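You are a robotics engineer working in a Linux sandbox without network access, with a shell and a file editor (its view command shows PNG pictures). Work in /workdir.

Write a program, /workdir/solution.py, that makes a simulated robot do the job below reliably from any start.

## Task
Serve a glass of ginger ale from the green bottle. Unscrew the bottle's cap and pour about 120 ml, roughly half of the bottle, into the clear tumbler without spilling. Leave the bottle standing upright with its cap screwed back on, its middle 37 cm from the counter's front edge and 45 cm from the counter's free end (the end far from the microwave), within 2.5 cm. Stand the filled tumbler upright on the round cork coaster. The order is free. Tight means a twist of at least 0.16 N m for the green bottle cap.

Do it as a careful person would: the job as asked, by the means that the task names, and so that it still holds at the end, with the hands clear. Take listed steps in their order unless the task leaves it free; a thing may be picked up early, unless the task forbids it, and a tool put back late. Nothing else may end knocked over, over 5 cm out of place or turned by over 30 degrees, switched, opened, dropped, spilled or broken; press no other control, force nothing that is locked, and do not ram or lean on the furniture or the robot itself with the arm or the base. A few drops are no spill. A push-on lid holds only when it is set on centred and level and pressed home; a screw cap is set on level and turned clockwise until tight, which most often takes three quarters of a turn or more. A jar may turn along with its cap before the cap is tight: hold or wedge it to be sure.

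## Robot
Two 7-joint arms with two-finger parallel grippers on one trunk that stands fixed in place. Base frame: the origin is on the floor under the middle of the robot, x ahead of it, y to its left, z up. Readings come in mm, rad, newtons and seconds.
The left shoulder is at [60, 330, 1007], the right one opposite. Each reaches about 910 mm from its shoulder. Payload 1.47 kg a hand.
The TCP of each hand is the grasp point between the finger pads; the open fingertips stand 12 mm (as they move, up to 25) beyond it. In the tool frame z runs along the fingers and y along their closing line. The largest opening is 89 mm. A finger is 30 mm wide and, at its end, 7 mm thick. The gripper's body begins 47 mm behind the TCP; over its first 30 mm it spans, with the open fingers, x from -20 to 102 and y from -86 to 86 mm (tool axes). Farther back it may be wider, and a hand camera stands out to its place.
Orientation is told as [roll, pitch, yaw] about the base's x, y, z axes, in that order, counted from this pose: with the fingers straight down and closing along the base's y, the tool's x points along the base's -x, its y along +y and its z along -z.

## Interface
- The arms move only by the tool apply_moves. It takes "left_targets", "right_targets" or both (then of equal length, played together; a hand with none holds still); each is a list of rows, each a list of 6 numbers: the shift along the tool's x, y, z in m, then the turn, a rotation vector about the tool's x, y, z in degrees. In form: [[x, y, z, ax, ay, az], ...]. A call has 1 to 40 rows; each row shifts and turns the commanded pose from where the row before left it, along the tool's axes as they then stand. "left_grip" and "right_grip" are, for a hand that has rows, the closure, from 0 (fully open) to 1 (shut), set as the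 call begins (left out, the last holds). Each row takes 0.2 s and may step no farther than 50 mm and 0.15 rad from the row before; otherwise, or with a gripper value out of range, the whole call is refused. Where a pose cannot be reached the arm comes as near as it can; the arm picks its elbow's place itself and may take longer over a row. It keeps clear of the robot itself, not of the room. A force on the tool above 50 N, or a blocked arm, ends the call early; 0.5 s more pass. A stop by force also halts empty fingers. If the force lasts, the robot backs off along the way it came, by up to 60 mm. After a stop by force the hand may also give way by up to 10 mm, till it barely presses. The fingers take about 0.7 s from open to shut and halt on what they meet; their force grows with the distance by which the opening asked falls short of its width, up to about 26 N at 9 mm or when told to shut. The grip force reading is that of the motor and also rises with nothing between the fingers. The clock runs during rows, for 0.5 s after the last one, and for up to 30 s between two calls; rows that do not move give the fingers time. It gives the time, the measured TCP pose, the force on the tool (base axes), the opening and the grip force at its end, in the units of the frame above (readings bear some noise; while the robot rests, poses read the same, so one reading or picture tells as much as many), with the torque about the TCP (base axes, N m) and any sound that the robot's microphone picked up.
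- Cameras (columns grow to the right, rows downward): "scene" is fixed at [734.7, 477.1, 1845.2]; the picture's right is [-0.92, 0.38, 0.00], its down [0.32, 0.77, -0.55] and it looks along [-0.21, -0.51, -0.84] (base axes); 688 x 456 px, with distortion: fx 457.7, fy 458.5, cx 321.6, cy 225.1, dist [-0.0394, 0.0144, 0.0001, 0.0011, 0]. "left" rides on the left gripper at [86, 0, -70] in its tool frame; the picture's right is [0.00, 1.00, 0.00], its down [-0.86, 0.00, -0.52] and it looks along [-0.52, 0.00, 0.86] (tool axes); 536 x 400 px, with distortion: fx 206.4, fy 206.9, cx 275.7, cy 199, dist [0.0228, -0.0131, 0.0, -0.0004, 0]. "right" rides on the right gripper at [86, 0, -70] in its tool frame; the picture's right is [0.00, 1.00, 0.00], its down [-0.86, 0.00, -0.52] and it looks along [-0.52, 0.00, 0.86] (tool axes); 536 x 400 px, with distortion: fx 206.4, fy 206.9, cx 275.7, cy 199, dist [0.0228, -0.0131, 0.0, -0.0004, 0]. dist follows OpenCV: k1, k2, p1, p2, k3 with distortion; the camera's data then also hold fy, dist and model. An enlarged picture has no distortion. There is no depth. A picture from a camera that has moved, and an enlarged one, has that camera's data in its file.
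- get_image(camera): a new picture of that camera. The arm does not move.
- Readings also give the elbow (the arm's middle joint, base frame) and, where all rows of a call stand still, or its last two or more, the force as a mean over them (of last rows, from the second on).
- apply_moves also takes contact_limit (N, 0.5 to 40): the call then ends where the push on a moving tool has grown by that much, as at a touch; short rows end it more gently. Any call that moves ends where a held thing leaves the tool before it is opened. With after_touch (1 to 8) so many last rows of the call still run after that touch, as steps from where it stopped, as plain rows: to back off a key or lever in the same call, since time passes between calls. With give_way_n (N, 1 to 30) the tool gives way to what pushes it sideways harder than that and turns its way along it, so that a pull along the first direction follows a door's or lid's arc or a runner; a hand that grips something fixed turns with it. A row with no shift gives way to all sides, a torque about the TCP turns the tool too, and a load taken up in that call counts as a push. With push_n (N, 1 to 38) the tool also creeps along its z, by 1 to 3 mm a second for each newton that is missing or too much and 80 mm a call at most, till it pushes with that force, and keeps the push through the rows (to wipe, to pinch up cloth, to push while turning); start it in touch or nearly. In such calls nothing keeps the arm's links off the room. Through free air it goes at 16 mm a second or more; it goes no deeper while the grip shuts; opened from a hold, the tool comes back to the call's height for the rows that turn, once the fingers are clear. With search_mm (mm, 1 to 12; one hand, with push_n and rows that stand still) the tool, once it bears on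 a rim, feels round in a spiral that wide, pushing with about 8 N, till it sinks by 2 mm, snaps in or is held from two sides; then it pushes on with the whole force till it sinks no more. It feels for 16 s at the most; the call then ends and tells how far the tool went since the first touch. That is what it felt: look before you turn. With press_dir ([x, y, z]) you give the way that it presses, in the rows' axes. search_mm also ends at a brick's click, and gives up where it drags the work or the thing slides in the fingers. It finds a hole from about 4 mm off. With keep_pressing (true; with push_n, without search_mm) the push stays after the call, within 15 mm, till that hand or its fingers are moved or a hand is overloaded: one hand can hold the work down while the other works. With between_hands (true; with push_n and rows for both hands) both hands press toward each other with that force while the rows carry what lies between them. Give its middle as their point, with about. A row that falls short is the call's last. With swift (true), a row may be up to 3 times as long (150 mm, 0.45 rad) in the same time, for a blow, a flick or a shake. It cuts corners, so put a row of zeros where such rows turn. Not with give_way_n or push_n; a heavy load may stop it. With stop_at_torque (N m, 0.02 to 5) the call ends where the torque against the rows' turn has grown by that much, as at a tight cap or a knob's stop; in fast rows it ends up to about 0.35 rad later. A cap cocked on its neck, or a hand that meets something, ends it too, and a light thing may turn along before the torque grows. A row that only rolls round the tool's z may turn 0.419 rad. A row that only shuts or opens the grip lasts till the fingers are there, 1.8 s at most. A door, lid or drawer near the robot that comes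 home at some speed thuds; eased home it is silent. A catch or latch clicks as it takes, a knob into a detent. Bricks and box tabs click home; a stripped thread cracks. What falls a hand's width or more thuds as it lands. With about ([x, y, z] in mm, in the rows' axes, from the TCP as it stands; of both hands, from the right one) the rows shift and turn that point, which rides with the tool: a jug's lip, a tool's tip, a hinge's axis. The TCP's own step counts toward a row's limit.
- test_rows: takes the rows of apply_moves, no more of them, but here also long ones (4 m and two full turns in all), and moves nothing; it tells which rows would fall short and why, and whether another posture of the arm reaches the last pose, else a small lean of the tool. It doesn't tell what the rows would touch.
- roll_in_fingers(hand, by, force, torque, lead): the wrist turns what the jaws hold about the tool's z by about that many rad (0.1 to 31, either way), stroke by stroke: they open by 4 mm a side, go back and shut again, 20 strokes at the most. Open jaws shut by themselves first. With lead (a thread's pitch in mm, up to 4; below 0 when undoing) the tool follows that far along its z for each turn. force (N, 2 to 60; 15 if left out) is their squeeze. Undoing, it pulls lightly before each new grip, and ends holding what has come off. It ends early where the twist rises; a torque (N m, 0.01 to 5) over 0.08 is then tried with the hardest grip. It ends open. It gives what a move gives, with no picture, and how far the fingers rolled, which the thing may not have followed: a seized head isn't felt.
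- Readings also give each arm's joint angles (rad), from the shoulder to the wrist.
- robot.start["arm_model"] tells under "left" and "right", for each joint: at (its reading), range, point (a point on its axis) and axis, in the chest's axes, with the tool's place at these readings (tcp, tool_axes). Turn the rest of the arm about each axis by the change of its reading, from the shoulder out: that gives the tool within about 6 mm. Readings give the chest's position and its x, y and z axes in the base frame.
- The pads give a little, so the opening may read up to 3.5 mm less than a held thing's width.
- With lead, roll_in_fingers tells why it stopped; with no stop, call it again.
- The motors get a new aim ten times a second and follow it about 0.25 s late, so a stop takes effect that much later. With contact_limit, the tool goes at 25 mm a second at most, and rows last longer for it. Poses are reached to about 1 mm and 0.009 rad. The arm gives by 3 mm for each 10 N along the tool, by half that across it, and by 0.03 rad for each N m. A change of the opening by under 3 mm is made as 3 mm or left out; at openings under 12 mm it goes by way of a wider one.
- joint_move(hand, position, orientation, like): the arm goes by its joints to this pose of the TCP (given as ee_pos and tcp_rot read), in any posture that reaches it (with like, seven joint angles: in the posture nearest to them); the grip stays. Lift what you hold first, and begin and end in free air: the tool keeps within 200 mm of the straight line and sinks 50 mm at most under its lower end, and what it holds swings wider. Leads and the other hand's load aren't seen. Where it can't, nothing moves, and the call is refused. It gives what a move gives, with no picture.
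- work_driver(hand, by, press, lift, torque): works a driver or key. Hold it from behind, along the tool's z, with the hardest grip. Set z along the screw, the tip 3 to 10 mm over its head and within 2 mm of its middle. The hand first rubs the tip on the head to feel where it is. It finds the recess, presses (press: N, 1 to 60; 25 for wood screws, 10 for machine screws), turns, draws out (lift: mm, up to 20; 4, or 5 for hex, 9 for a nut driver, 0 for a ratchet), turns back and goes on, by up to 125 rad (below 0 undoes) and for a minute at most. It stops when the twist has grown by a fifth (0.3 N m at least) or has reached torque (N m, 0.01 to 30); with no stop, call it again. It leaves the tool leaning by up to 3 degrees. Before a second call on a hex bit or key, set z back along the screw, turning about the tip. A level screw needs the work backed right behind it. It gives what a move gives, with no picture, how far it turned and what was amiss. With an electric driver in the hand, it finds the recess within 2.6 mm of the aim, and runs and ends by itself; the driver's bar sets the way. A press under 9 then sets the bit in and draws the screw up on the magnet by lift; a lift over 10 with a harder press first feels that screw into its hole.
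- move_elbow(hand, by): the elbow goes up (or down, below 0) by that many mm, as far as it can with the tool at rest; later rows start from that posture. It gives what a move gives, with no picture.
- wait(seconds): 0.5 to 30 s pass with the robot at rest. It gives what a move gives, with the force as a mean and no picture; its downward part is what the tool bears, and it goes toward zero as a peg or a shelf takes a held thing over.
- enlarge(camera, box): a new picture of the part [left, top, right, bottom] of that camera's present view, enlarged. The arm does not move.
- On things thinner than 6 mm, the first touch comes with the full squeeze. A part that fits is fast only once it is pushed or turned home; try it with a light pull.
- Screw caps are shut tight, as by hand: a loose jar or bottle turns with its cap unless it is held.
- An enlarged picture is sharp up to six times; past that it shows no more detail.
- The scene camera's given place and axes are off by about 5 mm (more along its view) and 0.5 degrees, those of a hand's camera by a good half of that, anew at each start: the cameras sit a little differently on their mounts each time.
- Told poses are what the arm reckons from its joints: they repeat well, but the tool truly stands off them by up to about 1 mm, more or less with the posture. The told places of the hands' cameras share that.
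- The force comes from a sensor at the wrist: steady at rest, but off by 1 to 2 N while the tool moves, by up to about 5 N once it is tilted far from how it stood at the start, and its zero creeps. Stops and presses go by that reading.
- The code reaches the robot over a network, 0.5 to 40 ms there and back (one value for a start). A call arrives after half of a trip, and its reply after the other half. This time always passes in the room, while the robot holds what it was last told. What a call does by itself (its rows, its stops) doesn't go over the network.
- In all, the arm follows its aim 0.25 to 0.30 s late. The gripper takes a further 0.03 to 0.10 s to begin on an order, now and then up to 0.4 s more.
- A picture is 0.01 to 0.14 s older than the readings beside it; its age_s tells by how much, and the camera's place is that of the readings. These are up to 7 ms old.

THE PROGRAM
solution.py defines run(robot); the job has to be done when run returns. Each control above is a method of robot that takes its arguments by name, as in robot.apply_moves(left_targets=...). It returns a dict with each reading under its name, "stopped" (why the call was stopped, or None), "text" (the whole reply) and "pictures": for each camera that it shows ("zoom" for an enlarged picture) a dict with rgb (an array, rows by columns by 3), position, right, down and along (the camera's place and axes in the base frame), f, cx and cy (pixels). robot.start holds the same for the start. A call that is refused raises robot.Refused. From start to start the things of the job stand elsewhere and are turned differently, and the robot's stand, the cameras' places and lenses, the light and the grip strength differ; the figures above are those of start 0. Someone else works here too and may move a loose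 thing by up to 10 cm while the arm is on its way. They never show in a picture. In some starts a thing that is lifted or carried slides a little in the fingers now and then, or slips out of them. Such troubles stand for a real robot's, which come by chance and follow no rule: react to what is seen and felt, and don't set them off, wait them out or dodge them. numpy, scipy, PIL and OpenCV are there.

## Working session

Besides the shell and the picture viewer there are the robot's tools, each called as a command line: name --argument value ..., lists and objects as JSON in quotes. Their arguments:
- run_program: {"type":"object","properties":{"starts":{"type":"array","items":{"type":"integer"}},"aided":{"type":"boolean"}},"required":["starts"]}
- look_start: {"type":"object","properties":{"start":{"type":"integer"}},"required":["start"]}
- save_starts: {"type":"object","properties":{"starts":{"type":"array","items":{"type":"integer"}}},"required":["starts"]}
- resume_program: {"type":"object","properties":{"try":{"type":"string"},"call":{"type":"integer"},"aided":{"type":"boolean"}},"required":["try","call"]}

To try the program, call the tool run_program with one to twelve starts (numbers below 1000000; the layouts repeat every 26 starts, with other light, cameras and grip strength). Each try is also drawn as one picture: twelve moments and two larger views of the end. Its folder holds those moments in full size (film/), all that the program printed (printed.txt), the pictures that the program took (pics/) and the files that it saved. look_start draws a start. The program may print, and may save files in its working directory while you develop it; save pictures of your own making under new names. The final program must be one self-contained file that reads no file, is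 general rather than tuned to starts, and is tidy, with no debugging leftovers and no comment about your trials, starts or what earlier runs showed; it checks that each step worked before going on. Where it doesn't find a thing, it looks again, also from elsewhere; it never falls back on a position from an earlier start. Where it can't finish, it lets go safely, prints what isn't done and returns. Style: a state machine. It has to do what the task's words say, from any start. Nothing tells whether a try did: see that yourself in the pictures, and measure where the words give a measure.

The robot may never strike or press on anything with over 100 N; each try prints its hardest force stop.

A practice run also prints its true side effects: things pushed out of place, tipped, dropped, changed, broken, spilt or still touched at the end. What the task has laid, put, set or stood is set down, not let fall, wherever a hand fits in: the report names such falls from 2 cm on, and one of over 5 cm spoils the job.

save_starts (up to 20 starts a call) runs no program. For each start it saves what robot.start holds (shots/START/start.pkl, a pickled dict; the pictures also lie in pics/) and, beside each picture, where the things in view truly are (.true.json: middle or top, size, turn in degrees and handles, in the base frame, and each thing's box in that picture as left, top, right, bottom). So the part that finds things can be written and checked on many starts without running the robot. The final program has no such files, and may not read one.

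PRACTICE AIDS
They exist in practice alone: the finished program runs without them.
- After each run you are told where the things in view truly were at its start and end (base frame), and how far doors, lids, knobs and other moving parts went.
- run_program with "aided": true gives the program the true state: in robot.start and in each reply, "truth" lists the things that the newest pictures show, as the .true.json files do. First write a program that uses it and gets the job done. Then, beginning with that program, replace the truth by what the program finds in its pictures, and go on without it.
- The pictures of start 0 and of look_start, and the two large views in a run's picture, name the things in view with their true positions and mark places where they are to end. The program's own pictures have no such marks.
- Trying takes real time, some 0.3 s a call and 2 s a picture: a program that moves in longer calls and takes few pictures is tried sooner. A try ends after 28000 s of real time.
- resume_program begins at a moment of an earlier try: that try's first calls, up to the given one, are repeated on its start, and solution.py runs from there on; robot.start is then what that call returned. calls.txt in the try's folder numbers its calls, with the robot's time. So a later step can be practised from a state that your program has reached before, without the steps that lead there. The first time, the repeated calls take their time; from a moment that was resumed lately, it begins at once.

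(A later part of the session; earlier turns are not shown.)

run_program --starts '[148,149,150,151,152,153,154,155,156,157,158,159]'

```text
start 148: the program ran to its end; ended at 572 s after 269 calls; force stops 0; side effects: none; picture: runs/034_start148/film.png
truly, at the start (base frame, mm): green bottle middle [628.0, -244.0, 999.0], turned -70.0 degrees; tumbler middle [645.0, -40.0, 971.0], turned 71.0 degrees; counter top top [685.0, 70.0, 925.0], turned 0.0 degrees; coaster middle [531.0, 310.0, 928.0], turned -92.0 degrees
truly, at the end (base frame, mm): green bottle middle [704.0, -150.0, 999.0], turned -80.0 degrees; tumbler middle [530.0, 308.0, 977.0], turned 67.0 degrees; counter top top [685.0, 70.0, 925.0], turned 0.0 degrees; coaster middle [531.0, 310.0, 928.0], turned -92.0 degrees; soup can lid middle [500.0, 804.0, 1027.0], turned -10.0 degrees; soup can middle [500.0, 804.0, 976.0], turned -10.0 degrees
truly, parts that move: second counter drawer slides from 0 (shut) to 400 (open) mm: 0 at the start, 0 to 0 on the way, 0 at the end; soup can ring pull turns from 0 (shut) to 90 (open) degrees: -0 at the start, -0 to -0 on the way, -0 at the end
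pour: the bottle has shifted in the fingers

start 149: the program ran to its end; ended at 491 s after 215 calls; force stops 0; side effects: none; picture: runs/034_start149/film.png
truly, at the start (base frame, mm): green bottle middle [775.0, -333.0, 999.0], turned -90.0 degrees; tumbler middle [588.0, -300.0, 971.0], turned 25.0 degrees; counter top top [735.0, 70.0, 925.0], turned 0.0 degrees; coaster middle [610.0, -159.0, 928.0], turned -121.0 degrees; green bottle cap middle [775.0, -333.0, 1070.0], turned -90.0 degrees
truly, at the end (base frame, mm): green bottle middle [755.0, -150.0, 999.0], turned -71.0 degrees; tumbler middle [611.0, -160.0, 977.0], turned 40.0 degrees; counter top top [735.0, 70.0, 925.0], turned 0.0 degrees; coaster middle [610.0, -159.0, 928.0], turned -121.0 degrees; soup can ring pull middle [549.0, 796.0, 1029.0], turned to -0.0 degrees (shut 0.0, open 90.0); soup can lid middle [550.0, 804.0, 1027.0], turned -10.0 degrees; soup can middle [550.0, 804.0, 976.0], turned -10.0 degrees
truly, parts that move: top counter drawer slides from 0 (shut) to 400 (open) mm: 0 at the start, 0 to 0 on the way, 0 at the end; second counter drawer slides from 0 (shut) to 400 (open) mm: 0 at the start, 0 to 0 on the way, 0 at the end; soup can ring pull turns from 0 (shut) to 90 (open) degrees: -0 at the start, -0 to -0 on the way, -0 at the end

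start 150: the program ran to its end; ended at 464 s after 204 calls; force stops 0; side effects: none; picture: runs/034_start150/film.png
truly, at the start (base frame, mm): green bottle middle [709.0, -214.0, 999.0], turned 107.0 degrees; tumbler middle [481.0, 203.0, 971.0], turned 88.0 degrees; counter top top [685.0, 170.0, 925.0], turned 0.0 degrees; coaster middle [585.0, 54.0, 928.0], turned -157.0 degrees; pill bottle cap middle [755.0, 250.0, 1044.0], turned 0.0 degrees
truly, at the end (base frame, mm): green bottle middle [704.0, -49.0, 999.0], turned 94.0 degrees; tumbler middle [585.0, 52.0, 977.0], turned 76.0 degrees; counter top top [685.0, 170.0, 925.0], turned 0.0 degrees; coaster middle [585.0, 54.0, 928.0], turned -157.0 degrees

start 151: the program ran to its end; ended at 488 s after 231 calls; force stops 0; side effects: none; picture: runs/034_start151/film.png
truly, at the start (base frame, mm): green bottle middle [651.0, 67.0, 999.0], turned -3.0 degrees; tumbler middle [478.0, -116.0, 971.0], turned 119.0 degrees; counter top top [735.0, 120.0, 925.0], turned 0.0 degrees; coaster middle [594.0, 491.0, 928.0], turned -81.0 degrees; green bottle cap middle [651.0, 67.0, 1070.0], turned -3.0 degrees
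truly, at the end (base frame, mm): green bottle middle [754.0, -98.0, 999.0], turned -23.0 degrees; tumbler middle [597.0, 490.0, 977.0], turned 134.0 degrees; counter top top [735.0, 120.0, 925.0], turned 0.0 degrees; coaster middle [594.0, 491.0, 928.0], turned -81.0 degrees
truly, parts that move: top counter drawer slides from 0 (shut) to 400 (open) mm: 0 at the start, 0 to 0 on the way, 0 at the end

start 152: the program ran to its end; ended at 543 s after 258 calls; force stops 0; side effects: none; picture: runs/034_start152/film.png
truly, at the start (base frame, mm): green bottle middle [555.0, -312.0, 999.0], turned 29.0 degrees; tumbler middle [505.0, -199.0, 971.0], turned -82.0 degrees; counter top top [685.0, 120.0, 925.0], turned 0.0 degrees; coaster middle [436.0, 189.0, 928.0], turned -1.0 degrees; green bottle cap middle [555.0, -312.0, 1070.0], turned 29.0 degrees
truly, at the end (base frame, mm): green bottle middle [705.0, -97.0, 999.0], turned 12.0 degrees; tumbler middle [396.0, 233.0, 977.0], turned -77.0 degrees; counter top top [685.0, 120.0, 925.0], turned 0.0 degrees; coaster middle [397.0, 232.0, 928.0], turned -2.0 degrees; soup can middle [500.0, 854.0, 976.0], turned -10.0 degrees
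transfer: the coaster has moved by 63 mm

start 153: the program ran to its end; ended at 514 s after 230 calls; force stops 0; side effects: none; picture: runs/034_start153/film.png
truly, at the start (base frame, mm): green bottle middle [746.0, -278.0, 999.0], turned -125.0 degrees; tumbler middle [494.0, -226.0, 971.0], turned 28.0 degrees; counter top top [685.0, -30.0, 925.0], turned 0.0 degrees; coaster middle [382.0, 223.0, 928.0], turned 70.0 degrees; green bottle cap middle [746.0, -278.0, 1070.0], turned -125.0 degrees; pill bottle cap middle [850.0, 153.0, 1044.0], turned 0.0 degrees
truly, at the end (base frame, mm): green bottle middle [702.0, -249.0, 999.0], turned -122.0 degrees; tumbler middle [383.0, 224.0, 977.0], turned 31.0 degrees; counter top top [685.0, -30.0, 925.0], turned 0.0 degrees; coaster middle [382.0, 223.0, 928.0], turned 70.0 degrees; soup can ring pull middle [499.0, 696.0, 1029.0], turned to -0.0 degrees (shut 0.0, open 90.0); soup can lid middle [500.0, 704.0, 1027.0], turned -10.0 degrees; soup can middle [500.0, 704.0, 976.0], turned -10.0 degrees; sugar jar middle [526.0, 831.0, 981.0], turned 8.0 degrees
truly, parts that move: soup can ring pull turns from 0 (shut) to 90 (open) degrees: -0 at the start, -0 to -0 on the way, -0 at the end

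start 154: the program ran to its end; ended at 492 s after 208 calls; force stops 0; side effects: none; picture: runs/034_start154/film.png
truly, at the start (base frame, mm): green bottle middle [683.0, -244.0, 999.0], turned -22.0 degrees; tumbler middle [729.0, -44.0, 971.0], turned -26.0 degrees; counter top top [685.0, -30.0, 925.0], turned 0.0 degrees; coaster middle [395.0, 112.0, 928.0], turned 144.0 degrees
truly, at the end (base frame, mm): green bottle middle [702.0, -248.0, 999.0], turned -67.0 degrees; tumbler middle [396.0, 112.0, 977.0], turned -27.0 degrees; counter top top [685.0, -30.0, 925.0], turned 0.0 degrees; coaster middle [395.0, 112.0, 928.0], turned 144.0 degrees; soup can ring pull middle [499.0, 696.0, 1029.0], turned to -0.0 degrees (shut 0.0, open 90.0); soup can lid middle [500.0, 704.0, 1027.0], turned -10.0 degrees; soup can middle [500.0, 704.0, 976.0], turned -10.0 degrees; sugar jar middle [526.0, 831.0, 981.0], turned 8.0 degrees
truly, parts that move: soup can ring pull turns from 0 (shut) to 90 (open) degrees: -0 at the start, -0 to -0 on the way, -0 at the end

start 155: the program ran to its end; ended at 550 s after 259 calls; force stops 0; side effects: none; picture: runs/034_start155/film.png
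truly, at the start (base frame, mm): green bottle middle [785.0, -201.0, 999.0], turned -130.0 degrees; tumbler middle [479.0, -198.0, 971.0], turned 158.0 degrees; counter top top [685.0, 70.0, 925.0], turned 0.0 degrees; coaster middle [523.0, 283.0, 928.0], turned -87.0 degrees
truly, at the end (base frame, mm): green bottle middle [703.0, -151.0, 999.0], turned -114.0 degrees; tumbler middle [521.0, 283.0, 977.0], turned 167.0 degrees; counter top top [685.0, 70.0, 925.0], turned 0.0 degrees; coaster middle [523.0, 283.0, 928.0], turned -87.0 degrees; soup can ring pull middle [499.0, 796.0, 1029.0], turned to -0.0 degrees (shut 0.0, open 90.0); soup can lid middle [500.0, 804.0, 1027.0], turned -10.0 degrees; soup can middle [500.0, 804.0, 976.0], turned -10.0 degrees
truly, parts that move: top counter drawer slides from 0 (shut) to 400 (open) mm: 0 at the start, 0 to 0 on the way, 0 at the end; second counter drawer slides from 0 (shut) to 400 (open) mm: 0 at the start, 0 to 0 on the way, 0 at the end; soup can ring pull turns from 0 (shut) to 90 (open) degrees: -0 at the start, -0 to -0 on the way, -0 at the end

start 156: the program ran to its end; ended at 529 s after 215 calls; force stops 0; side effects: none; picture: runs/034_start156/film.png
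truly, at the start (base frame, mm): green bottle middle [699.0, -309.0, 999.0], turned -24.0 degrees; tumbler middle [545.0, -47.0, 971.0], turned 110.0 degrees; counter top top [685.0, -30.0, 925.0], turned 0.0 degrees; coaster middle [438.0, 301.0, 928.0], turned -22.0 degrees; green bottle cap middle [699.0, -309.0, 1070.0], turned -24.0 degrees
truly, at the end (base frame, mm): green bottle middle [704.0, -249.0, 999.0], turned -18.0 degrees; tumbler middle [439.0, 300.0, 977.0], turned 88.0 degrees; counter top top [685.0, -30.0, 925.0], turned 0.0 degrees; coaster middle [438.0, 301.0, 928.0], turned -22.0 degrees; soup can ring pull middle [499.0, 696.0, 1029.0], turned to -0.0 degrees (shut 0.0, open 90.0); soup can lid middle [500.0, 704.0, 1027.0], turned -10.0 degrees; soup can middle [500.0, 704.0, 976.0], turned -10.0 degrees; sugar jar middle [526.0, 831.0, 981.0], turned 8.0 degrees
truly, parts that move: soup can ring pull turns from 0 (shut) to 90 (open) degrees: -0 at the start, -0 to -0 on the way, -0 at the end

start 157: the program ran to its end; ended at 505 s after 229 calls; force stops 0; side effects: none; picture: runs/034_start157/film.png
truly, at the start (base frame, mm): green bottle middle [748.0, -195.0, 999.0], turned -1.0 degrees; tumbler middle [544.0, -180.0, 971.0], turned -122.0 degrees; counter top top [735.0, 120.0, 925.0], turned 0.0 degrees; coaster middle [467.0, 244.0, 928.0], turned 164.0 degrees
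truly, at the end (base frame, mm): green bottle middle [755.0, -100.0, 999.0], turned -2.0 degrees; tumbler middle [468.0, 244.0, 977.0], turned -122.0 degrees; counter top top [735.0, 120.0, 925.0], turned 0.0 degrees; coaster middle [467.0, 244.0, 928.0], turned 164.0 degrees
truly, parts that move: top counter drawer slides from 0 (shut) to 400 (open) mm: 0 at the start, 0 to 0 on the way, 0 at the end

start 158: the program ran to its end; ended at 565 s after 237 calls; force stops 0; side effects: none; picture: runs/034_start158/film.png
truly, at the start (base frame, mm): green bottle middle [714.0, -432.0, 999.0], turned -120.0 degrees; tumbler middle [730.0, -322.0, 971.0], turned -102.0 degrees; counter top top [735.0, 120.0, 925.0], turned 0.0 degrees; coaster middle [498.0, 3.0, 928.0], turned -165.0 degrees
truly, at the end (base frame, mm): green bottle middle [753.0, -100.0, 999.0], turned -29.0 degrees; tumbler middle [499.0, 1.0, 977.0], turned -91.0 degrees; counter top top [735.0, 120.0, 925.0], turned 0.0 degrees; coaster middle [498.0, 3.0, 928.0], turned -165.0 degrees
truly, parts that move: top counter drawer slides from 0 (shut) to 400 (open) mm: 0 at the start, 0 to 0 on the way, 0 at the end
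transfer: the tumbler has moved by 92 mm

start 159: the program ran to its end; ended at 478 s after 216 calls; force stops 0; side effects: none; picture: runs/034_start159/film.png
truly, at the start (base frame, mm): green bottle middle [815.0, -49.0, 999.0], turned 84.0 degrees; tumbler middle [698.0, 22.0, 971.0], turned 124.0 degrees; counter top top [685.0, 370.0, 925.0], turned 0.0 degrees; coaster middle [413.0, 54.0, 928.0], turned 38.0 degrees
truly, at the end (base frame, mm): green bottle middle [706.0, 149.0, 999.0], turned 138.0 degrees; tumbler middle [415.0, 57.0, 977.0], turned 113.0 degrees; counter top top [685.0, 370.0, 925.0], turned 0.0 degrees; coaster middle [413.0, 54.0, 928.0], turned 38.0 degrees
```

```bash
cd /workdir/dev; cmp /workdir/solution.py /workdir/dev/final_034.py && echo same; cat t_fill2.py; python3 t_fill2.py 034
```

```text
same
# drink level of unaided runs, from pics/
from load import *
import re
G=build('abcd'); globals().update(G)
CAM=np.column_stack([(0,1,0),unit(np.array((-0.857,0,-0.515))),unit(np.array((-0.515,0,0.857)))])
def pic(d,f):
    j=json.load(open(f'{d}/pics/{f[:-4]}.json')); j['rgb']=cv2.imread(f'{d}/pics/{f}')[:,:,::-1]
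    return View('right',j,np.zeros(6))
def tool(d,f):
    j=json.load(open(f'{d}/pics/{f[:-4]}.json')); A=np.column_stack([j['right'],j['down'],j['along']])@CAM.T
    return np.array(j['position'])-A@(86,0,-70),A
def crop(d):
    num=lambda f:int(f.split('_')[0])
    fs=sorted((os.path.basename(f) for f in glob.glob(d+'/pics/*.png')),key=num)
    ks=[k for k,f in enumerate(fs[:-1]) if f.endswith('right.png') and tool(d,f)[1][2,0]>0.98 and tool(d,f)[0][2]<1050]
    k=ks[-1]; p,A=tool(d,fs[k]); yaw=bearing(A[:,2])
    foot=p-pour_leg(np.zeros(3),yaw,0).place
    out=[]
    last=max(j for j in range(k,len(fs)) if fs[j].endswith('right.png') and tool(d,fs[j])[0][2]<1120 and j<k+9)
    for f in fs[last+1:]:
        v=pic(d,f)
        if v.shows(foot+circle(35,24)+45*UP)<0.45 or norm(v.place-foot)>420: continue
        sh,sc=best_offset(rim_score([v],foot),6,0.3)
        el=np.degrees(np.arctan2(v.place[2]-foot[2]-45,norm((v.place-foot)[:2])))
        b=bearing(v.place-foot); ang=np.linspace(-60,60,150); H=np.arange(70,-6,-0.2)
        R=33.5+H*(40-33.5)/92-1.5
        P=foot+(sh if sc>0.24 else 0)+H[:,None,None]*UP+R[:,None,None]*heading(b+ang)[None]
        if v.sample(v.green,P)[0][100:160].mean()>0.5 or v.sample(v.green,P)[1][100:160].mean()<0.5: continue
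        if sc<0.15: continue
        im=v.sample(v.rgb[:,:,::-1].copy(),P)[0].copy()
        im=cv2.resize(im,(200,380)); im=np.clip((im.astype(float)-im.mean())*2+128,0,255).astype(np.uint8)
        for h in range(0,70,5): cv2.line(im,(0,int((70-h)*5)),(14 if h%10==0 else 7,int((70-h)*5)),(0,0,255),1); (h%10==0) and cv2.putText(im,str(h),(15,int((70-h)*5)+4),0,0.4,(0,0,255),1)
        cv2.putText(im,'%s %s'%(d.split('start')[1],num(f)),(40,14),0,0.5,(0,255,255),2)
        cv2.putText(im,'z%.0f el%.0f s%.1f'%(foot[2],el,sc/.3),(40,32),0,0.5,(0,255,255),2)
        out.append((el,im))
    if not out or min(e[0] for e in out)>60:
        for f in fs[last+1:]:
            if not f.endswith('zoom.png'): continue
            v=pic(d,f); P,A=v.pose(); h,w=v.rgb.shape[:2]
            r=A@np.r_[(np.array([w,h])/2-v.middle)/v.focal,1]
            if r[2]>-0.2: continue
            c=P+r*(975-P[2])/r[2]
            ft,sc=find_thing('tumbler',[v],c[:2]-50,c[:2]+50,931.)[0]
            if sc<1.05 or v.sample(v.cork,ft+circle(45,24))[0].mean()<0.35: continue
            el=np.degrees(np.arctan2(v.place[2]-ft[2]-45,norm((v.place-ft)[:2])))
            b=bearing(v.place-ft); ang=np.linspace(-60,60,150); H=np.arange(70,-6,-0.2)
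            R=33.5+H*(40-33.5)/92-1.5
            P=ft+H[:,None,None]*UP+R[:,None,None]*heading(b+ang)[None]
            im=v.sample(v.rgb[:,:,::-1].copy(),P)[0].copy()
            im=cv2.resize(im,(200,380)); im=np.clip((im.astype(float)-im.mean())*2+128,0,255).astype(np.uint8)
            for h in range(0,70,5): cv2.line(im,(0,int((70-h)*5)),(14 if h%10==0 else 7,int((70-h)*5)),(0,0,255),1); (h%10==0) and cv2.putText(im,str(h),(15,int((70-h)*5)+4),0,0.4,(0,0,255),1)
            cv2.putText(im,'%s %s'%(d.split('start')[1],num(f)),(40,14),0,0.5,(0,255,255),2)
            cv2.putText(im,'end el%.0f s%.1f'%(el,sc),(40,32),0,0.5,(0,255,255),2)
            out.append((el,im))
    return min(out,key=lambda e:e[0])[1]
ims=[]
for d in sorted(sum((glob.glob('/workdir/runs/%s_start*'%a) for a in sys.argv[1:]),[]),key=lambda s:int(s.split('start')[1])):
    try: ims.append(crop(d))
    except Exception as e: print(d,repr(e))
while len(ims)%6: ims.append(np.zeros_like(ims[0]))
cv2.imwrite('/workdir/my/a.png',np.vstack([np.hstack(ims[i:i+6]) for i in range(0,len(ims),6)]))
```

View /workdir/my/a.png

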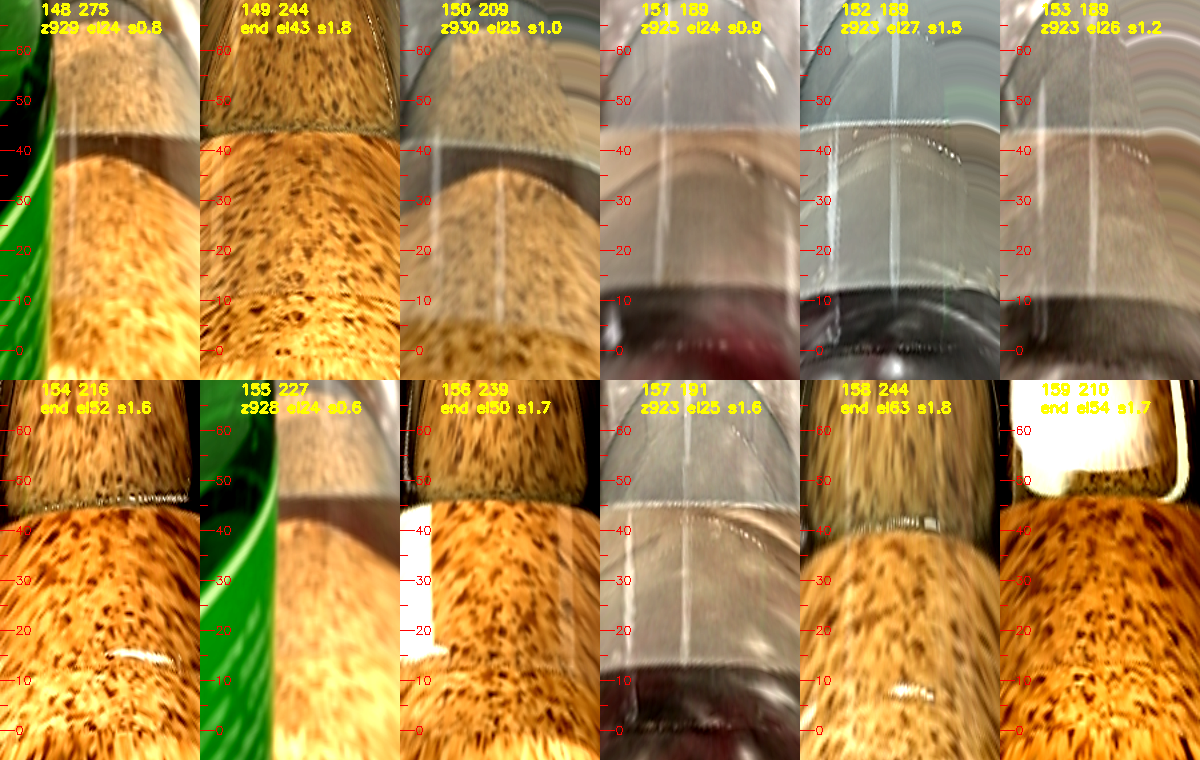

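```bash
cd /workdir/runs; for d in 034_start*; do echo "== $d"; cat $d/printed.txt | head -20; done; ls 034_start155; wc -l 034_start*/calls.txt
```

```text
== 034_start148
pour: the bottle has shifted in the fingers
== 034_start149
== 034_start150
== 034_start151
== 034_start152
transfer: the coaster has moved by 63 mm
== 034_start153
== 034_start154
== 034_start155
== 034_start156
== 034_start157
== 034_start158
transfer: the tumbler has moved by 92 mm
== 034_start159
calls.txt
film
film.png
pics
printed.txt
solution.py
  269 034_start148/calls.txt
  215 034_start149/calls.txt
  204 034_start150/calls.txt
  231 034_start151/calls.txt
  258 034_start152/calls.txt
  230 034_start153/calls.txt
  208 034_start154/calls.txt
  259 034_start155/calls.txt
  215 034_start156/calls.txt
  229 034_start157/calls.txt
  237 034_start158/calls.txt
  216 034_start159/calls.txt
 2771 total
```

View /workdir/runs/034_start155/film.png

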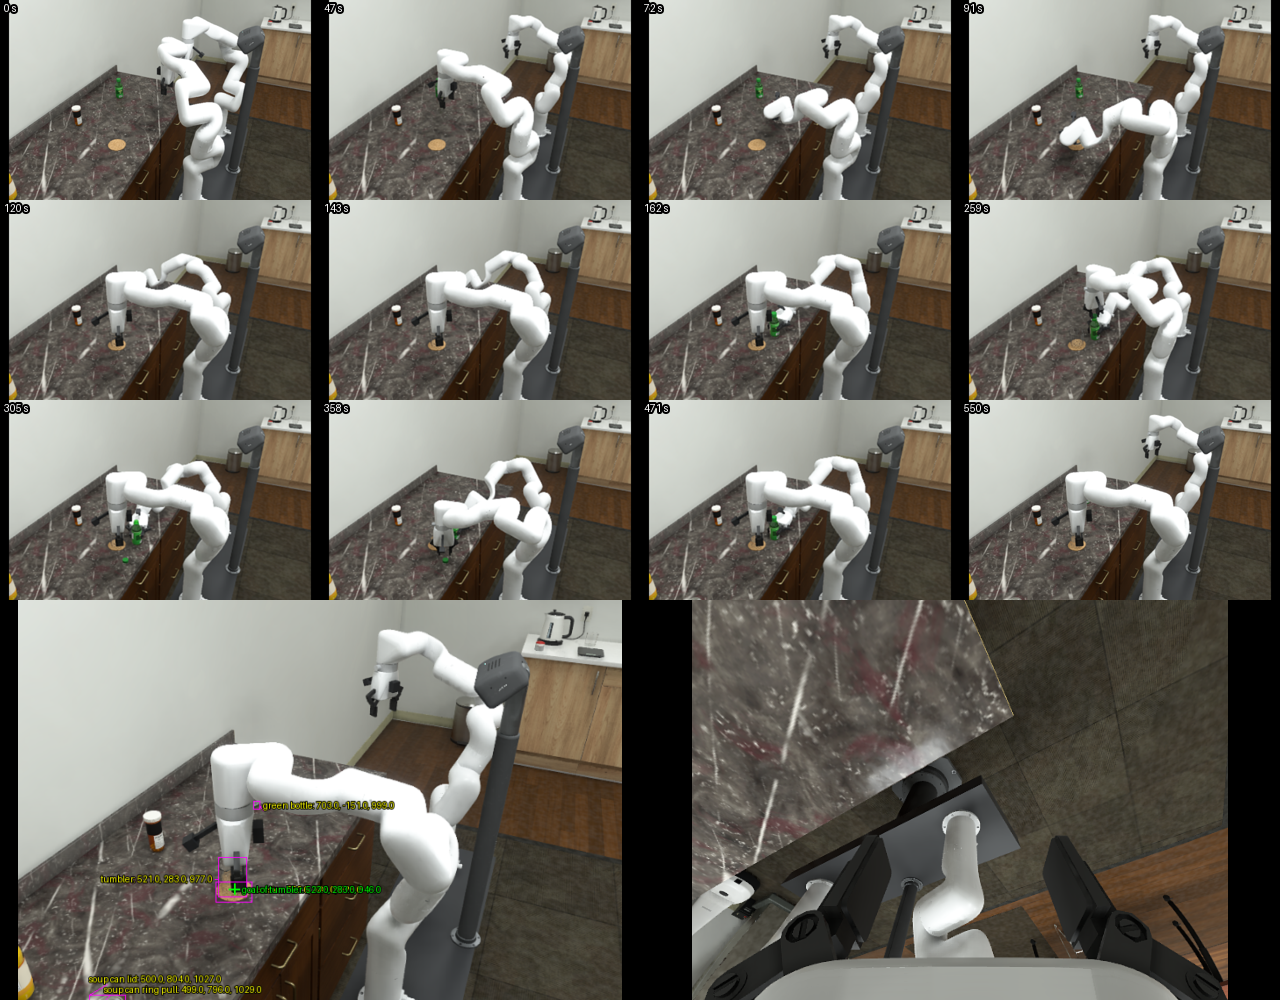

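View /workdir/runs/034_start148/film.png

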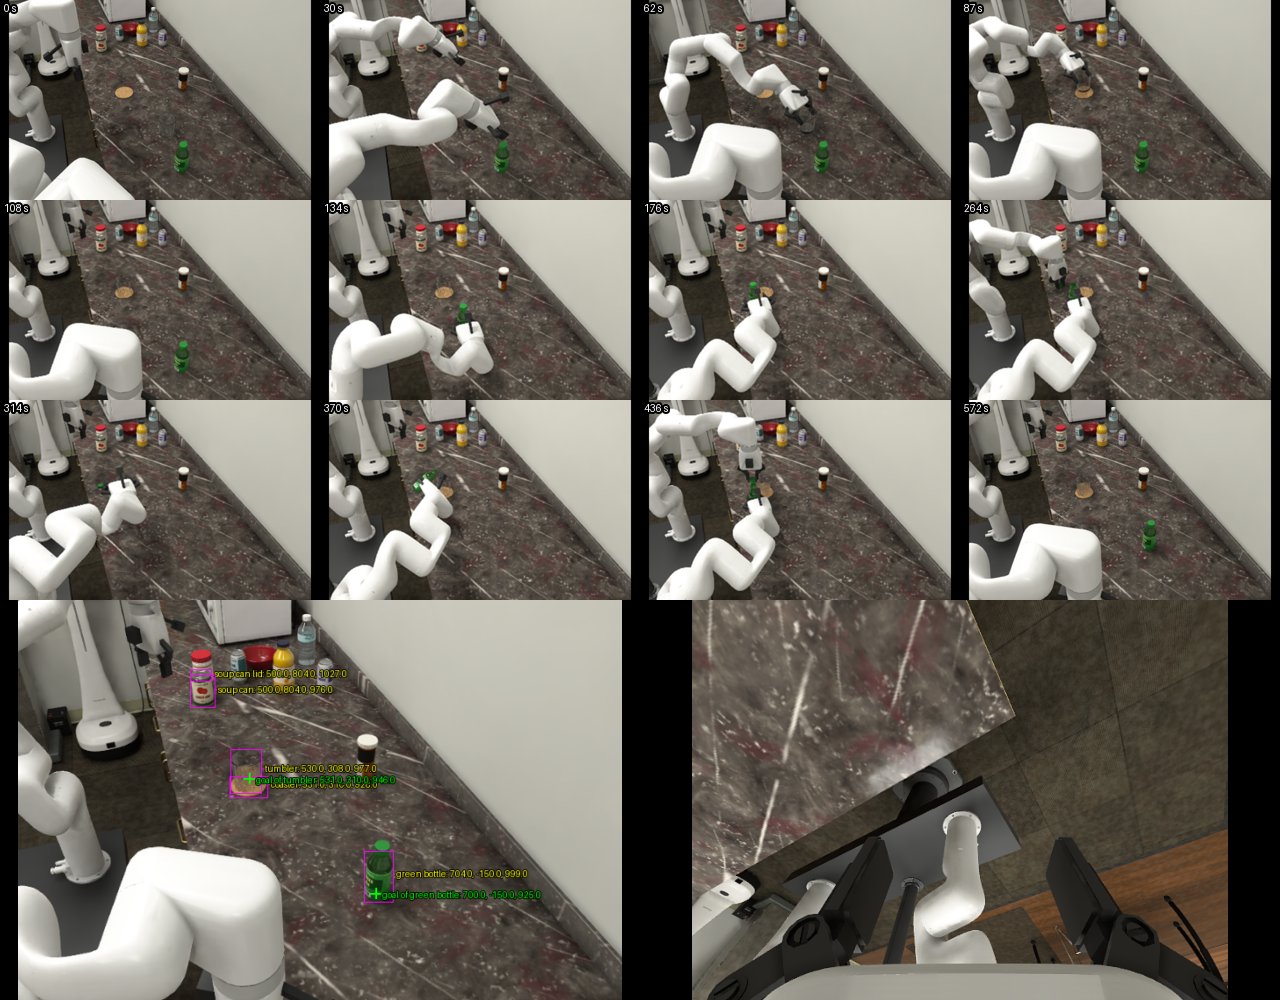

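```bash
cd /workdir/runs; cut -c1-170 034_start155/calls.txt | sed -n 1,260p
```

```text
1 2.4 s joint_move
2 4.5 s joint_move
3 4.5 s get_image
4 4.5 s get_image
5 7.4 s apply_moves
6 7.4 s get_image
7 7.5 s get_image
8 9.3 s apply_moves
9 9.3 s get_image
10 9.3 s get_image
11 10.7 s apply_moves
12 10.7 s get_image
13 10.8 s get_image
14 28.3 s apply_moves
15 30.2 s apply_moves
16 30.3 s enlarge
17 46.6 s joint_move
18 49.3 s joint_move
19 49.3 s enlarge
20 50.7 s apply_moves
21 50.8 s enlarge
22 54.8 s apply_moves
23 54.8 s enlarge
24 56.1 s wait
25 57.8 s apply_moves
26 58.0 s enlarge
27 59.1 s wait
28 60.9 s apply_moves
29 61.9 s wait
30 72.2 s apply_moves
31 73.2 s wait
32 79.6 s apply_moves
33 80.6 s wait
34 82.1 s apply_moves
35 83.1 s wait
36 84.5 s apply_moves
37 85.5 s wait
38 90.1 s apply_moves
39 91.1 s wait
40 91.2 s enlarge
41 92.2 s wait
42 93.0 s apply_moves
43 94.0 s wait
44 96.4 s apply_moves
45 97.4 s wait
46 98.3 s apply_moves
47 99.5 s apply_moves
48 99.5 s enlarge
49 101.1 s apply_moves
50 110.1 s joint_move
51 114.0 s joint_move
52 114.1 s enlarge
53 115.6 s apply_moves
54 115.6 s enlarge
55 115.8 s enlarge
56 119.8 s apply_moves
57 119.8 s enlarge
58 121.0 s wait
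59 122.7 s apply_moves
60 122.8 s enlarge
61 123.0 s enlarge
62 124.4 s wait
63 126.0 s apply_moves
64 127.0 s wait
65 132.5 s apply_moves
66 133.5 s wait
67 134.5 s apply_moves
68 135.6 s wait
69 136.5 s apply_moves
70 136.5 s enlarge
71 138.5 s apply_moves
72 139.5 s wait
73 141.2 s apply_moves
74 142.8 s apply_moves
75 143.8 s wait
76 149.8 s apply_moves
77 150.8 s wait
78 161.5 s apply_moves
79 162.6 s wait
80 165.0 s apply_moves
81 166.0 s wait
82 167.2 s apply_moves
83 168.3 s apply_moves
84 168.4 s enlarge
85 169.9 s apply_moves
86 180.1 s joint_move
87 181.9 s joint_move
88 181.9 s enlarge
89 183.4 s apply_moves
90 183.4 s enlarge
91 183.6 s enlarge
92 187.6 s apply_moves
93 187.6 s enlarge
94 188.8 s wait
95 190.4 s apply_moves
96 192.9 s apply_moves
97 193.0 s enlarge
98 195.2 s apply_moves
99 195.2 s enlarge
100 196.1 s apply_moves
101 198.2 s apply_moves
102 199.4 s apply_moves
103 259.4 s roll_in_fingers
104 260.7 s apply_moves
105 269.3 s apply_moves
106 271.9 s apply_moves
107 273.8 s apply_moves
108 274.8 s apply_moves
109 276.0 s apply_moves
110 276.0 s enlarge
111 276.4 s enlarge
112 279.2 s apply_moves
113 280.8 s apply_moves
114 283.4 s joint_move
115 283.4 s enlarge
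116 283.6 s enlarge
117 285.0 s wait
118 286.6 s apply_moves
119 287.6 s wait
120 289.1 s apply_moves
121 290.1 s wait
122 291.1 s apply_moves
123 292.1 s wait
124 293.1 s apply_moves
125 293.1 s enlarge
126 295.1 s apply_moves
127 296.1 s wait
128 297.8 s apply_moves
129 299.7 s apply_moves
130 300.7 s wait
131 303.8 s apply_moves
132 304.8 s wait
133 305.8 s wait
134 305.9 s enlarge
135 306.3 s get_image
136 308.3 s apply_moves
137 308.3 s enlarge
138 308.7 s get_image
139 309.9 s apply_moves
140 311.2 s apply_moves
141 312.2 s wait
142 313.2 s wait
143 314.2 s wait
144 315.0 s apply_moves
145 316.0 s wait
146 317.0 s wait
147 318.0 s wait
148 318.8 s apply_moves
149 319.8 s wait
150 320.8 s wait
151 321.8 s wait
152 322.6 s apply_moves
153 324.9 s apply_moves
154 326.7 s apply_moves
155 327.7 s wait
156 328.8 s wait
157 329.6 s apply_moves
158 330.6 s wait
159 334.4 s apply_moves
160 335.4 s wait
161 337.8 s apply_moves
162 338.8 s wait
163 339.8 s apply_moves
164 339.8 s enlarge
165 340.8 s apply_moves
166 341.8 s wait
167 343.3 s apply_moves
168 347.6 s apply_moves
169 347.7 s enlarge
170 349.9 s apply_moves
171 349.9 s enlarge
172 356.5 s apply_moves
173 357.7 s apply_moves
174 357.7 s enlarge
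175 358.1 s enlarge
176 360.2 s apply_moves
177 361.9 s apply_moves
178 363.1 s apply_moves
179 364.1 s apply_moves
180 365.4 s apply_moves
181 366.6 s apply_moves
182 374.9 s apply_moves
183 376.1 s apply_moves
184 393.8 s apply_moves
185 396.5 s apply_moves
186 447.4 s roll_in_fingers
187 448.2 s apply_moves
188 449.1 s apply_moves
189 450.3 s apply_moves
190 453.0 s joint_move
191 454.1 s apply_moves
192 455.3 s apply_moves
193 455.3 s enlarge
194 456.8 s apply_moves
195 459.3 s joint_move
196 460.8 s joint_move
197 460.8 s enlarge
198 462.4 s apply_moves
199 462.5 s enlarge
200 466.4 s apply_moves
201 466.5 s enlarge
202 467.7 s wait
203 469.4 s apply_moves
204 469.5 s enlarge
205 469.7 s enlarge
206 471.0 s wait
207 472.6 s apply_moves
208 473.7 s wait
209 474.7 s apply_moves
210 475.7 s wait
211 476.8 s apply_moves
212 476.9 s enlarge
213 478.9 s apply_moves
214 479.9 s wait
215 481.6 s apply_moves
216 483.4 s apply_moves
217 484.4 s wait
218 485.4 s apply_moves
219 486.4 s wait
220 487.6 s apply_moves
221 487.6 s enlarge
222 489.6 s apply_moves
223 490.6 s wait
224 492.3 s apply_moves
225 493.9 s apply_moves
226 495.0 s wait
227 495.9 s apply_moves
228 496.9 s wait
229 497.6 s apply_moves
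230 498.6 s wait
231 507.5 s apply_moves
232 508.5 s wait
233 517.5 s apply_moves
234 518.5 s wait
235 521.0 s apply_moves
236 522.1 s wait
237 523.2 s apply_moves
238 524.5 s apply_moves
239 524.6 s enlarge
240 526.1 s apply_moves
241 526.9 s joint_move
242 530.1 s joint_move
243 532.7 s joint_move
244 535.1 s joint_move
245 535.1 s get_image
246 535.2 s get_image
247 538.0 s apply_moves
248 538.0 s get_image
249 538.0 s get_image
250 539.8 s apply_moves
251 539.9 s get_image
252 539.9 s get_image
253 541.3 s apply_moves
254 541.3 s get_image
255 541.4 s get_image
256 544.8 s enlarge
257 545.0 s enlarge
258 547.3 s joint_move
259 549.5 s joint_move
```

run_program --starts '[160,161,162,163,164,165,166,167,168,169,170,171]'

```text
start 160: the program ran to its end; ended at 481 s after 205 calls; force stops 0; side effects: none; picture: runs/035_start160/film.png
truly, at the start (base frame, mm): green bottle middle [707.0, -15.0, 999.0], turned 28.0 degrees; tumbler middle [462.0, -91.0, 971.0], turned 77.0 degrees; counter top top [735.0, 70.0, 925.0], turned 0.0 degrees; coaster middle [758.0, 186.0, 928.0], turned 60.0 degrees; green bottle cap middle [707.0, -15.0, 1070.0], turned 28.0 degrees
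truly, at the end (base frame, mm): green bottle middle [755.0, -149.0, 999.0], turned 8.0 degrees; tumbler middle [758.0, 186.0, 977.0], turned 82.0 degrees; counter top top [735.0, 70.0, 925.0], turned 0.0 degrees; coaster middle [758.0, 186.0, 928.0], turned 60.0 degrees; soup can ring pull middle [549.0, 796.0, 1029.0], turned to -0.0 degrees (shut 0.0, open 90.0); soup can lid middle [550.0, 804.0, 1027.0], turned -10.0 degrees; soup can middle [550.0, 804.0, 976.0], turned -10.0 degrees
truly, parts that move: top counter drawer slides from 0 (shut) to 400 (open) mm: 0 at the start, 0 to 0 on the way, 0 at the end; second counter drawer slides from 0 (shut) to 400 (open) mm: 0 at the start, 0 to 0 on the way, 0 at the end; soup can ring pull turns from 0 (shut) to 90 (open) degrees: -0 at the start, -0 to -0 on the way, -0 at the end

start 161: the program ran to its end; ended at 479 s after 203 calls; force stops 0; side effects: none; picture: runs/035_start161/film.png
truly, at the start (base frame, mm): green bottle middle [903.0, -285.0, 999.0], turned 148.0 degrees; tumbler middle [601.0, -78.0, 971.0], turned 114.0 degrees; counter top top [685.0, -30.0, 925.0], turned 0.0 degrees; coaster middle [524.0, 177.0, 928.0], turned 1.0 degrees
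truly, at the end (base frame, mm): green bottle middle [704.0, -252.0, 999.0], turned -163.0 degrees; tumbler middle [522.0, 179.0, 977.0], turned 105.0 degrees; counter top top [685.0, -30.0, 925.0], turned 0.0 degrees; coaster middle [524.0, 177.0, 928.0], turned 1.0 degrees; soup can ring pull middle [499.0, 696.0, 1029.0], turned to -0.0 degrees (shut 0.0, open 90.0); soup can lid middle [500.0, 704.0, 1027.0], turned -10.0 degrees; soup can middle [500.0, 704.0, 976.0], turned -10.0 degrees; sugar jar cap middle [526.0, 831.0, 1032.0], turned 8.0 degrees; sugar jar middle [526.0, 831.0, 981.0], turned 8.0 degrees
truly, parts that move: soup can ring pull turns from 0 (shut) to 90 (open) degrees: -0 at the start, -0 to -0 on the way, -0 at the end

start 162: the program ran to its end; ended at 535 s after 229 calls; force stops 0; side effects: none; picture: runs/035_start162/film.png
truly, at the start (base frame, mm): green bottle middle [684.0, -417.0, 999.0], turned -129.0 degrees; tumbler middle [538.0, -206.0, 971.0], turned 46.0 degrees; counter top top [735.0, 120.0, 925.0], turned 0.0 degrees; coaster middle [440.0, -31.0, 928.0], turned -160.0 degrees
truly, at the end (base frame, mm): green bottle middle [755.0, -100.0, 999.0], turned -40.0 degrees; tumbler middle [442.0, -31.0, 977.0], turned 144.0 degrees; counter top top [735.0, 120.0, 925.0], turned 0.0 degrees; coaster middle [440.0, -31.0, 928.0], turned -160.0 degrees; soup can lid middle [550.0, 854.0, 1027.0], turned -10.0 degrees
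truly, parts that move: top counter drawer slides from 0 (shut) to 400 (open) mm: 0 at the start, 0 to 0 on the way, 0 at the end

start 163: the program ran to its end; ended at 484 s after 208 calls; force stops 0; side effects: none; picture: runs/035_start163/film.png
truly, at the start (base frame, mm): green bottle middle [671.0, -59.0, 999.0], turned 52.0 degrees; tumbler middle [441.0, -198.0, 971.0], turned -77.0 degrees; counter top top [685.0, 70.0, 925.0], turned 0.0 degrees; coaster middle [453.0, 173.0, 928.0], turned 143.0 degrees; green bottle cap middle [671.0, -59.0, 1070.0], turned 52.0 degrees
truly, at the end (base frame, mm): green bottle middle [704.0, -150.0, 999.0], turned 56.0 degrees; tumbler middle [452.0, 171.0, 977.0], turned -75.0 degrees; counter top top [685.0, 70.0, 925.0], turned 0.0 degrees; coaster middle [453.0, 173.0, 928.0], turned 143.0 degrees; soup can middle [500.0, 804.0, 976.0], turned -10.0 degrees
truly, parts that move: soup can ring pull turns from 0 (shut) to 90 (open) degrees: -0 at the start, -0 to -0 on the way, -0 at the end

start 164: the program ran to its end; ended at 494 s after 222 calls; force stops 0; side effects: none; picture: runs/035_start164/film.png
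truly, at the start (base frame, mm): green bottle middle [697.0, -233.0, 999.0], turned 129.0 degrees; tumbler middle [659.0, -7.0, 971.0], turned -21.0 degrees; counter top top [735.0, 70.0, 925.0], turned 0.0 degrees; coaster middle [504.0, -36.0, 928.0], turned 78.0 degrees; green bottle cap middle [697.0, -233.0, 1070.0], turned 129.0 degrees
truly, at the end (base frame, mm): green bottle middle [754.0, -151.0, 999.0], turned 169.0 degrees; tumbler middle [504.0, -37.0, 977.0], turned -31.0 degrees; counter top top [735.0, 70.0, 925.0], turned 0.0 degrees; coaster middle [504.0, -36.0, 928.0], turned 78.0 degrees; soup can lid middle [550.0, 804.0, 1027.0], turned -10.0 degrees; soup can middle [550.0, 804.0, 976.0], turned -10.0 degrees
truly, parts that move: top counter drawer slides from 0 (shut) to 400 (open) mm: 0 at the start, 0 to 0 on the way, 0 at the end; second counter drawer slides from 0 (shut) to 400 (open) mm: 0 at the start, 0 to 0 on the way, 0 at the end; soup can ring pull turns from 0 (shut) to 90 (open) degrees: -0 at the start, -0 to -0 on the way, -0 at the end

start 165: the program ran to its end; ended at 491 s after 226 calls; force stops 0; side effects: none; picture: runs/035_start165/film.png
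truly, at the start (base frame, mm): green bottle middle [780.0, -115.0, 999.0], turned 47.0 degrees; tumbler middle [468.0, -92.0, 971.0], turned 154.0 degrees; counter top top [735.0, 120.0, 925.0], turned 0.0 degrees; coaster middle [552.0, 142.0, 928.0], turned -106.0 degrees
truly, at the end (base frame, mm): green bottle middle [755.0, -101.0, 999.0], turned 57.0 degrees; tumbler middle [551.0, 147.0, 977.0], turned 150.0 degrees; counter top top [735.0, 120.0, 925.0], turned 0.0 degrees; coaster middle [552.0, 142.0, 928.0], turned -106.0 degrees
truly, parts that move: top counter drawer slides from 0 (shut) to 400 (open) mm: 0 at the start, 0 to 0 on the way, 0 at the end

start 166: the program ran to its end; ended at 478 s after 205 calls; force stops 0; side effects: none; picture: runs/035_start166/film.png
truly, at the start (base frame, mm): green bottle middle [629.0, -288.0, 999.0], turned 142.0 degrees; tumbler middle [373.0, -148.0, 971.0], turned 62.0 degrees; counter top top [685.0, 120.0, 925.0], turned 0.0 degrees; coaster middle [559.0, 141.0, 928.0], turned 60.0 degrees; green bottle cap middle [629.0, -288.0, 1070.0], turned 142.0 degrees
truly, at the end (base frame, mm): green bottle middle [705.0, -96.0, 999.0], turned 158.0 degrees; tumbler middle [560.0, 140.0, 977.0], turned 68.0 degrees; counter top top [685.0, 120.0, 925.0], turned 0.0 degrees; coaster middle [559.0, 141.0, 928.0], turned 60.0 degrees; soup can middle [500.0, 854.0, 976.0], turned -10.0 degrees

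start 167: the program ran to its end; ended at 476 s after 203 calls; force stops 0; side effects: none; picture: runs/035_start167/film.png
truly, at the start (base frame, mm): green bottle middle [845.0, -167.0, 999.0], turned -23.0 degrees; tumbler middle [604.0, 12.0, 971.0], turned -10.0 degrees; counter top top [735.0, 320.0, 925.0], turned 0.0 degrees; coaster middle [648.0, 219.0, 928.0], turned -2.0 degrees
truly, at the end (base frame, mm): green bottle middle [752.0, 103.0, 999.0], turned -3.0 degrees; tumbler middle [648.0, 217.0, 977.0], turned -21.0 degrees; counter top top [735.0, 320.0, 925.0], turned 0.0 degrees; coaster middle [648.0, 219.0, 928.0], turned -2.0 degrees
truly, parts that move: top counter drawer slides from 0 (shut) to 400 (open) mm: 0 at the start, 0 to 0 on the way, 0 at the end

start 168: the program ran to its end; ended at 500 s after 217 calls; force stops 0; side effects: none; picture: runs/035_start168/film.png
truly, at the start (base frame, mm): green bottle middle [816.0, -112.0, 999.0], turned -55.0 degrees; tumbler middle [570.0, 135.0, 971.0], turned -92.0 degrees; counter top top [685.0, 70.0, 925.0], turned 0.0 degrees; coaster middle [386.0, 220.0, 928.0], turned 173.0 degrees
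truly, at the end (base frame, mm): green bottle middle [705.0, -146.0, 999.0], turned -24.0 degrees; tumbler middle [387.0, 221.0, 977.0], turned -89.0 degrees; counter top top [685.0, 70.0, 925.0], turned 0.0 degrees; coaster middle [386.0, 220.0, 928.0], turned 173.0 degrees; soup can lid middle [500.0, 804.0, 1027.0], turned -10.0 degrees; soup can middle [500.0, 804.0, 976.0], turned -10.0 degrees
truly, parts that move: top counter drawer slides from 0 (shut) to 400 (open) mm: 0 at the start, 0 to 0 on the way, 0 at the end; second counter drawer slides from 0 (shut) to 400 (open) mm: 0 at the start, 0 to 0 on the way, 0 at the end

start 169: the program ran to its end; ended at 480 s after 214 calls; force stops 0; side effects: none; picture: runs/035_start169/film.png
truly, at the start (base frame, mm): green bottle middle [736.0, -147.0, 999.0], turned 74.0 degrees; tumbler middle [579.0, 65.0, 971.0], turned 42.0 degrees; counter top top [735.0, 120.0, 925.0], turned 0.0 degrees; coaster middle [723.0, 191.0, 928.0], turned -92.0 degrees
truly, at the end (base frame, mm): green bottle middle [754.0, -97.0, 999.0], turned 59.0 degrees; tumbler middle [724.0, 190.0, 977.0], turned 27.0 degrees; coaster middle [723.0, 191.0, 928.0], turned -92.0 degrees
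truly, parts that move: top counter drawer slides from 0 (shut) to 400 (open) mm: 0 at the start, 0 to 0 on the way, 0 at the end

start 170: the program ran to its end; ended at 463 s after 206 calls; force stops 0; side effects: none; picture: runs/035_start170/film.png
truly, at the start (base frame, mm): green bottle middle [729.0, -221.0, 999.0], turned -73.0 degrees; tumbler middle [597.0, -29.0, 971.0], turned -50.0 degrees; counter top top [735.0, 120.0, 925.0], turned 0.0 degrees; coaster middle [524.0, 162.0, 928.0], turned 24.0 degrees; green bottle cap middle [729.0, -221.0, 1070.0], turned -73.0 degrees
truly, at the end (base frame, mm): green bottle middle [753.0, -102.0, 999.0], turned -78.0 degrees; tumbler middle [524.0, 162.0, 977.0], turned -36.0 degrees; counter top top [735.0, 120.0, 925.0], turned 0.0 degrees; coaster middle [524.0, 162.0, 928.0], turned 24.0 degrees
truly, parts that move: top counter drawer slides from 0 (shut) to 400 (open) mm: 0 at the start, 0 to 0 on the way, 0 at the end

start 171: the program ran to its end; ended at 487 s after 207 calls; force stops 0; side effects: none; picture: runs/035_start171/film.png
truly, at the start (base frame, mm): green bottle middle [756.0, -174.0, 999.0], turned -104.0 degrees; tumbler middle [624.0, -145.0, 971.0], turned -14.0 degrees; counter top top [685.0, -30.0, 925.0], turned 0.0 degrees; coaster middle [476.0, 158.0, 928.0], turned 0.0 degrees
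truly, at the end (base frame, mm): green bottle middle [704.0, -245.0, 999.0], turned -102.0 degrees; tumbler middle [476.0, 153.0, 977.0], turned -27.0 degrees; counter top top [685.0, -30.0, 925.0], turned 0.0 degrees; coaster middle [476.0, 158.0, 928.0], turned -1.0 degrees; soup can ring pull middle [499.0, 696.0, 1029.0], turned to -0.0 degrees (shut 0.0, open 90.0); soup can lid middle [500.0, 704.0, 1027.0], turned -10.0 degrees; soup can middle [500.0, 704.0, 976.0], turned -10.0 degrees; sugar jar middle [526.0, 831.0, 981.0], turned 8.0 degrees
truly, parts that move: soup can ring pull turns from 0 (shut) to 90 (open) degrees: -0 at the start, -0 to -0 on the way, -0 at the end
```

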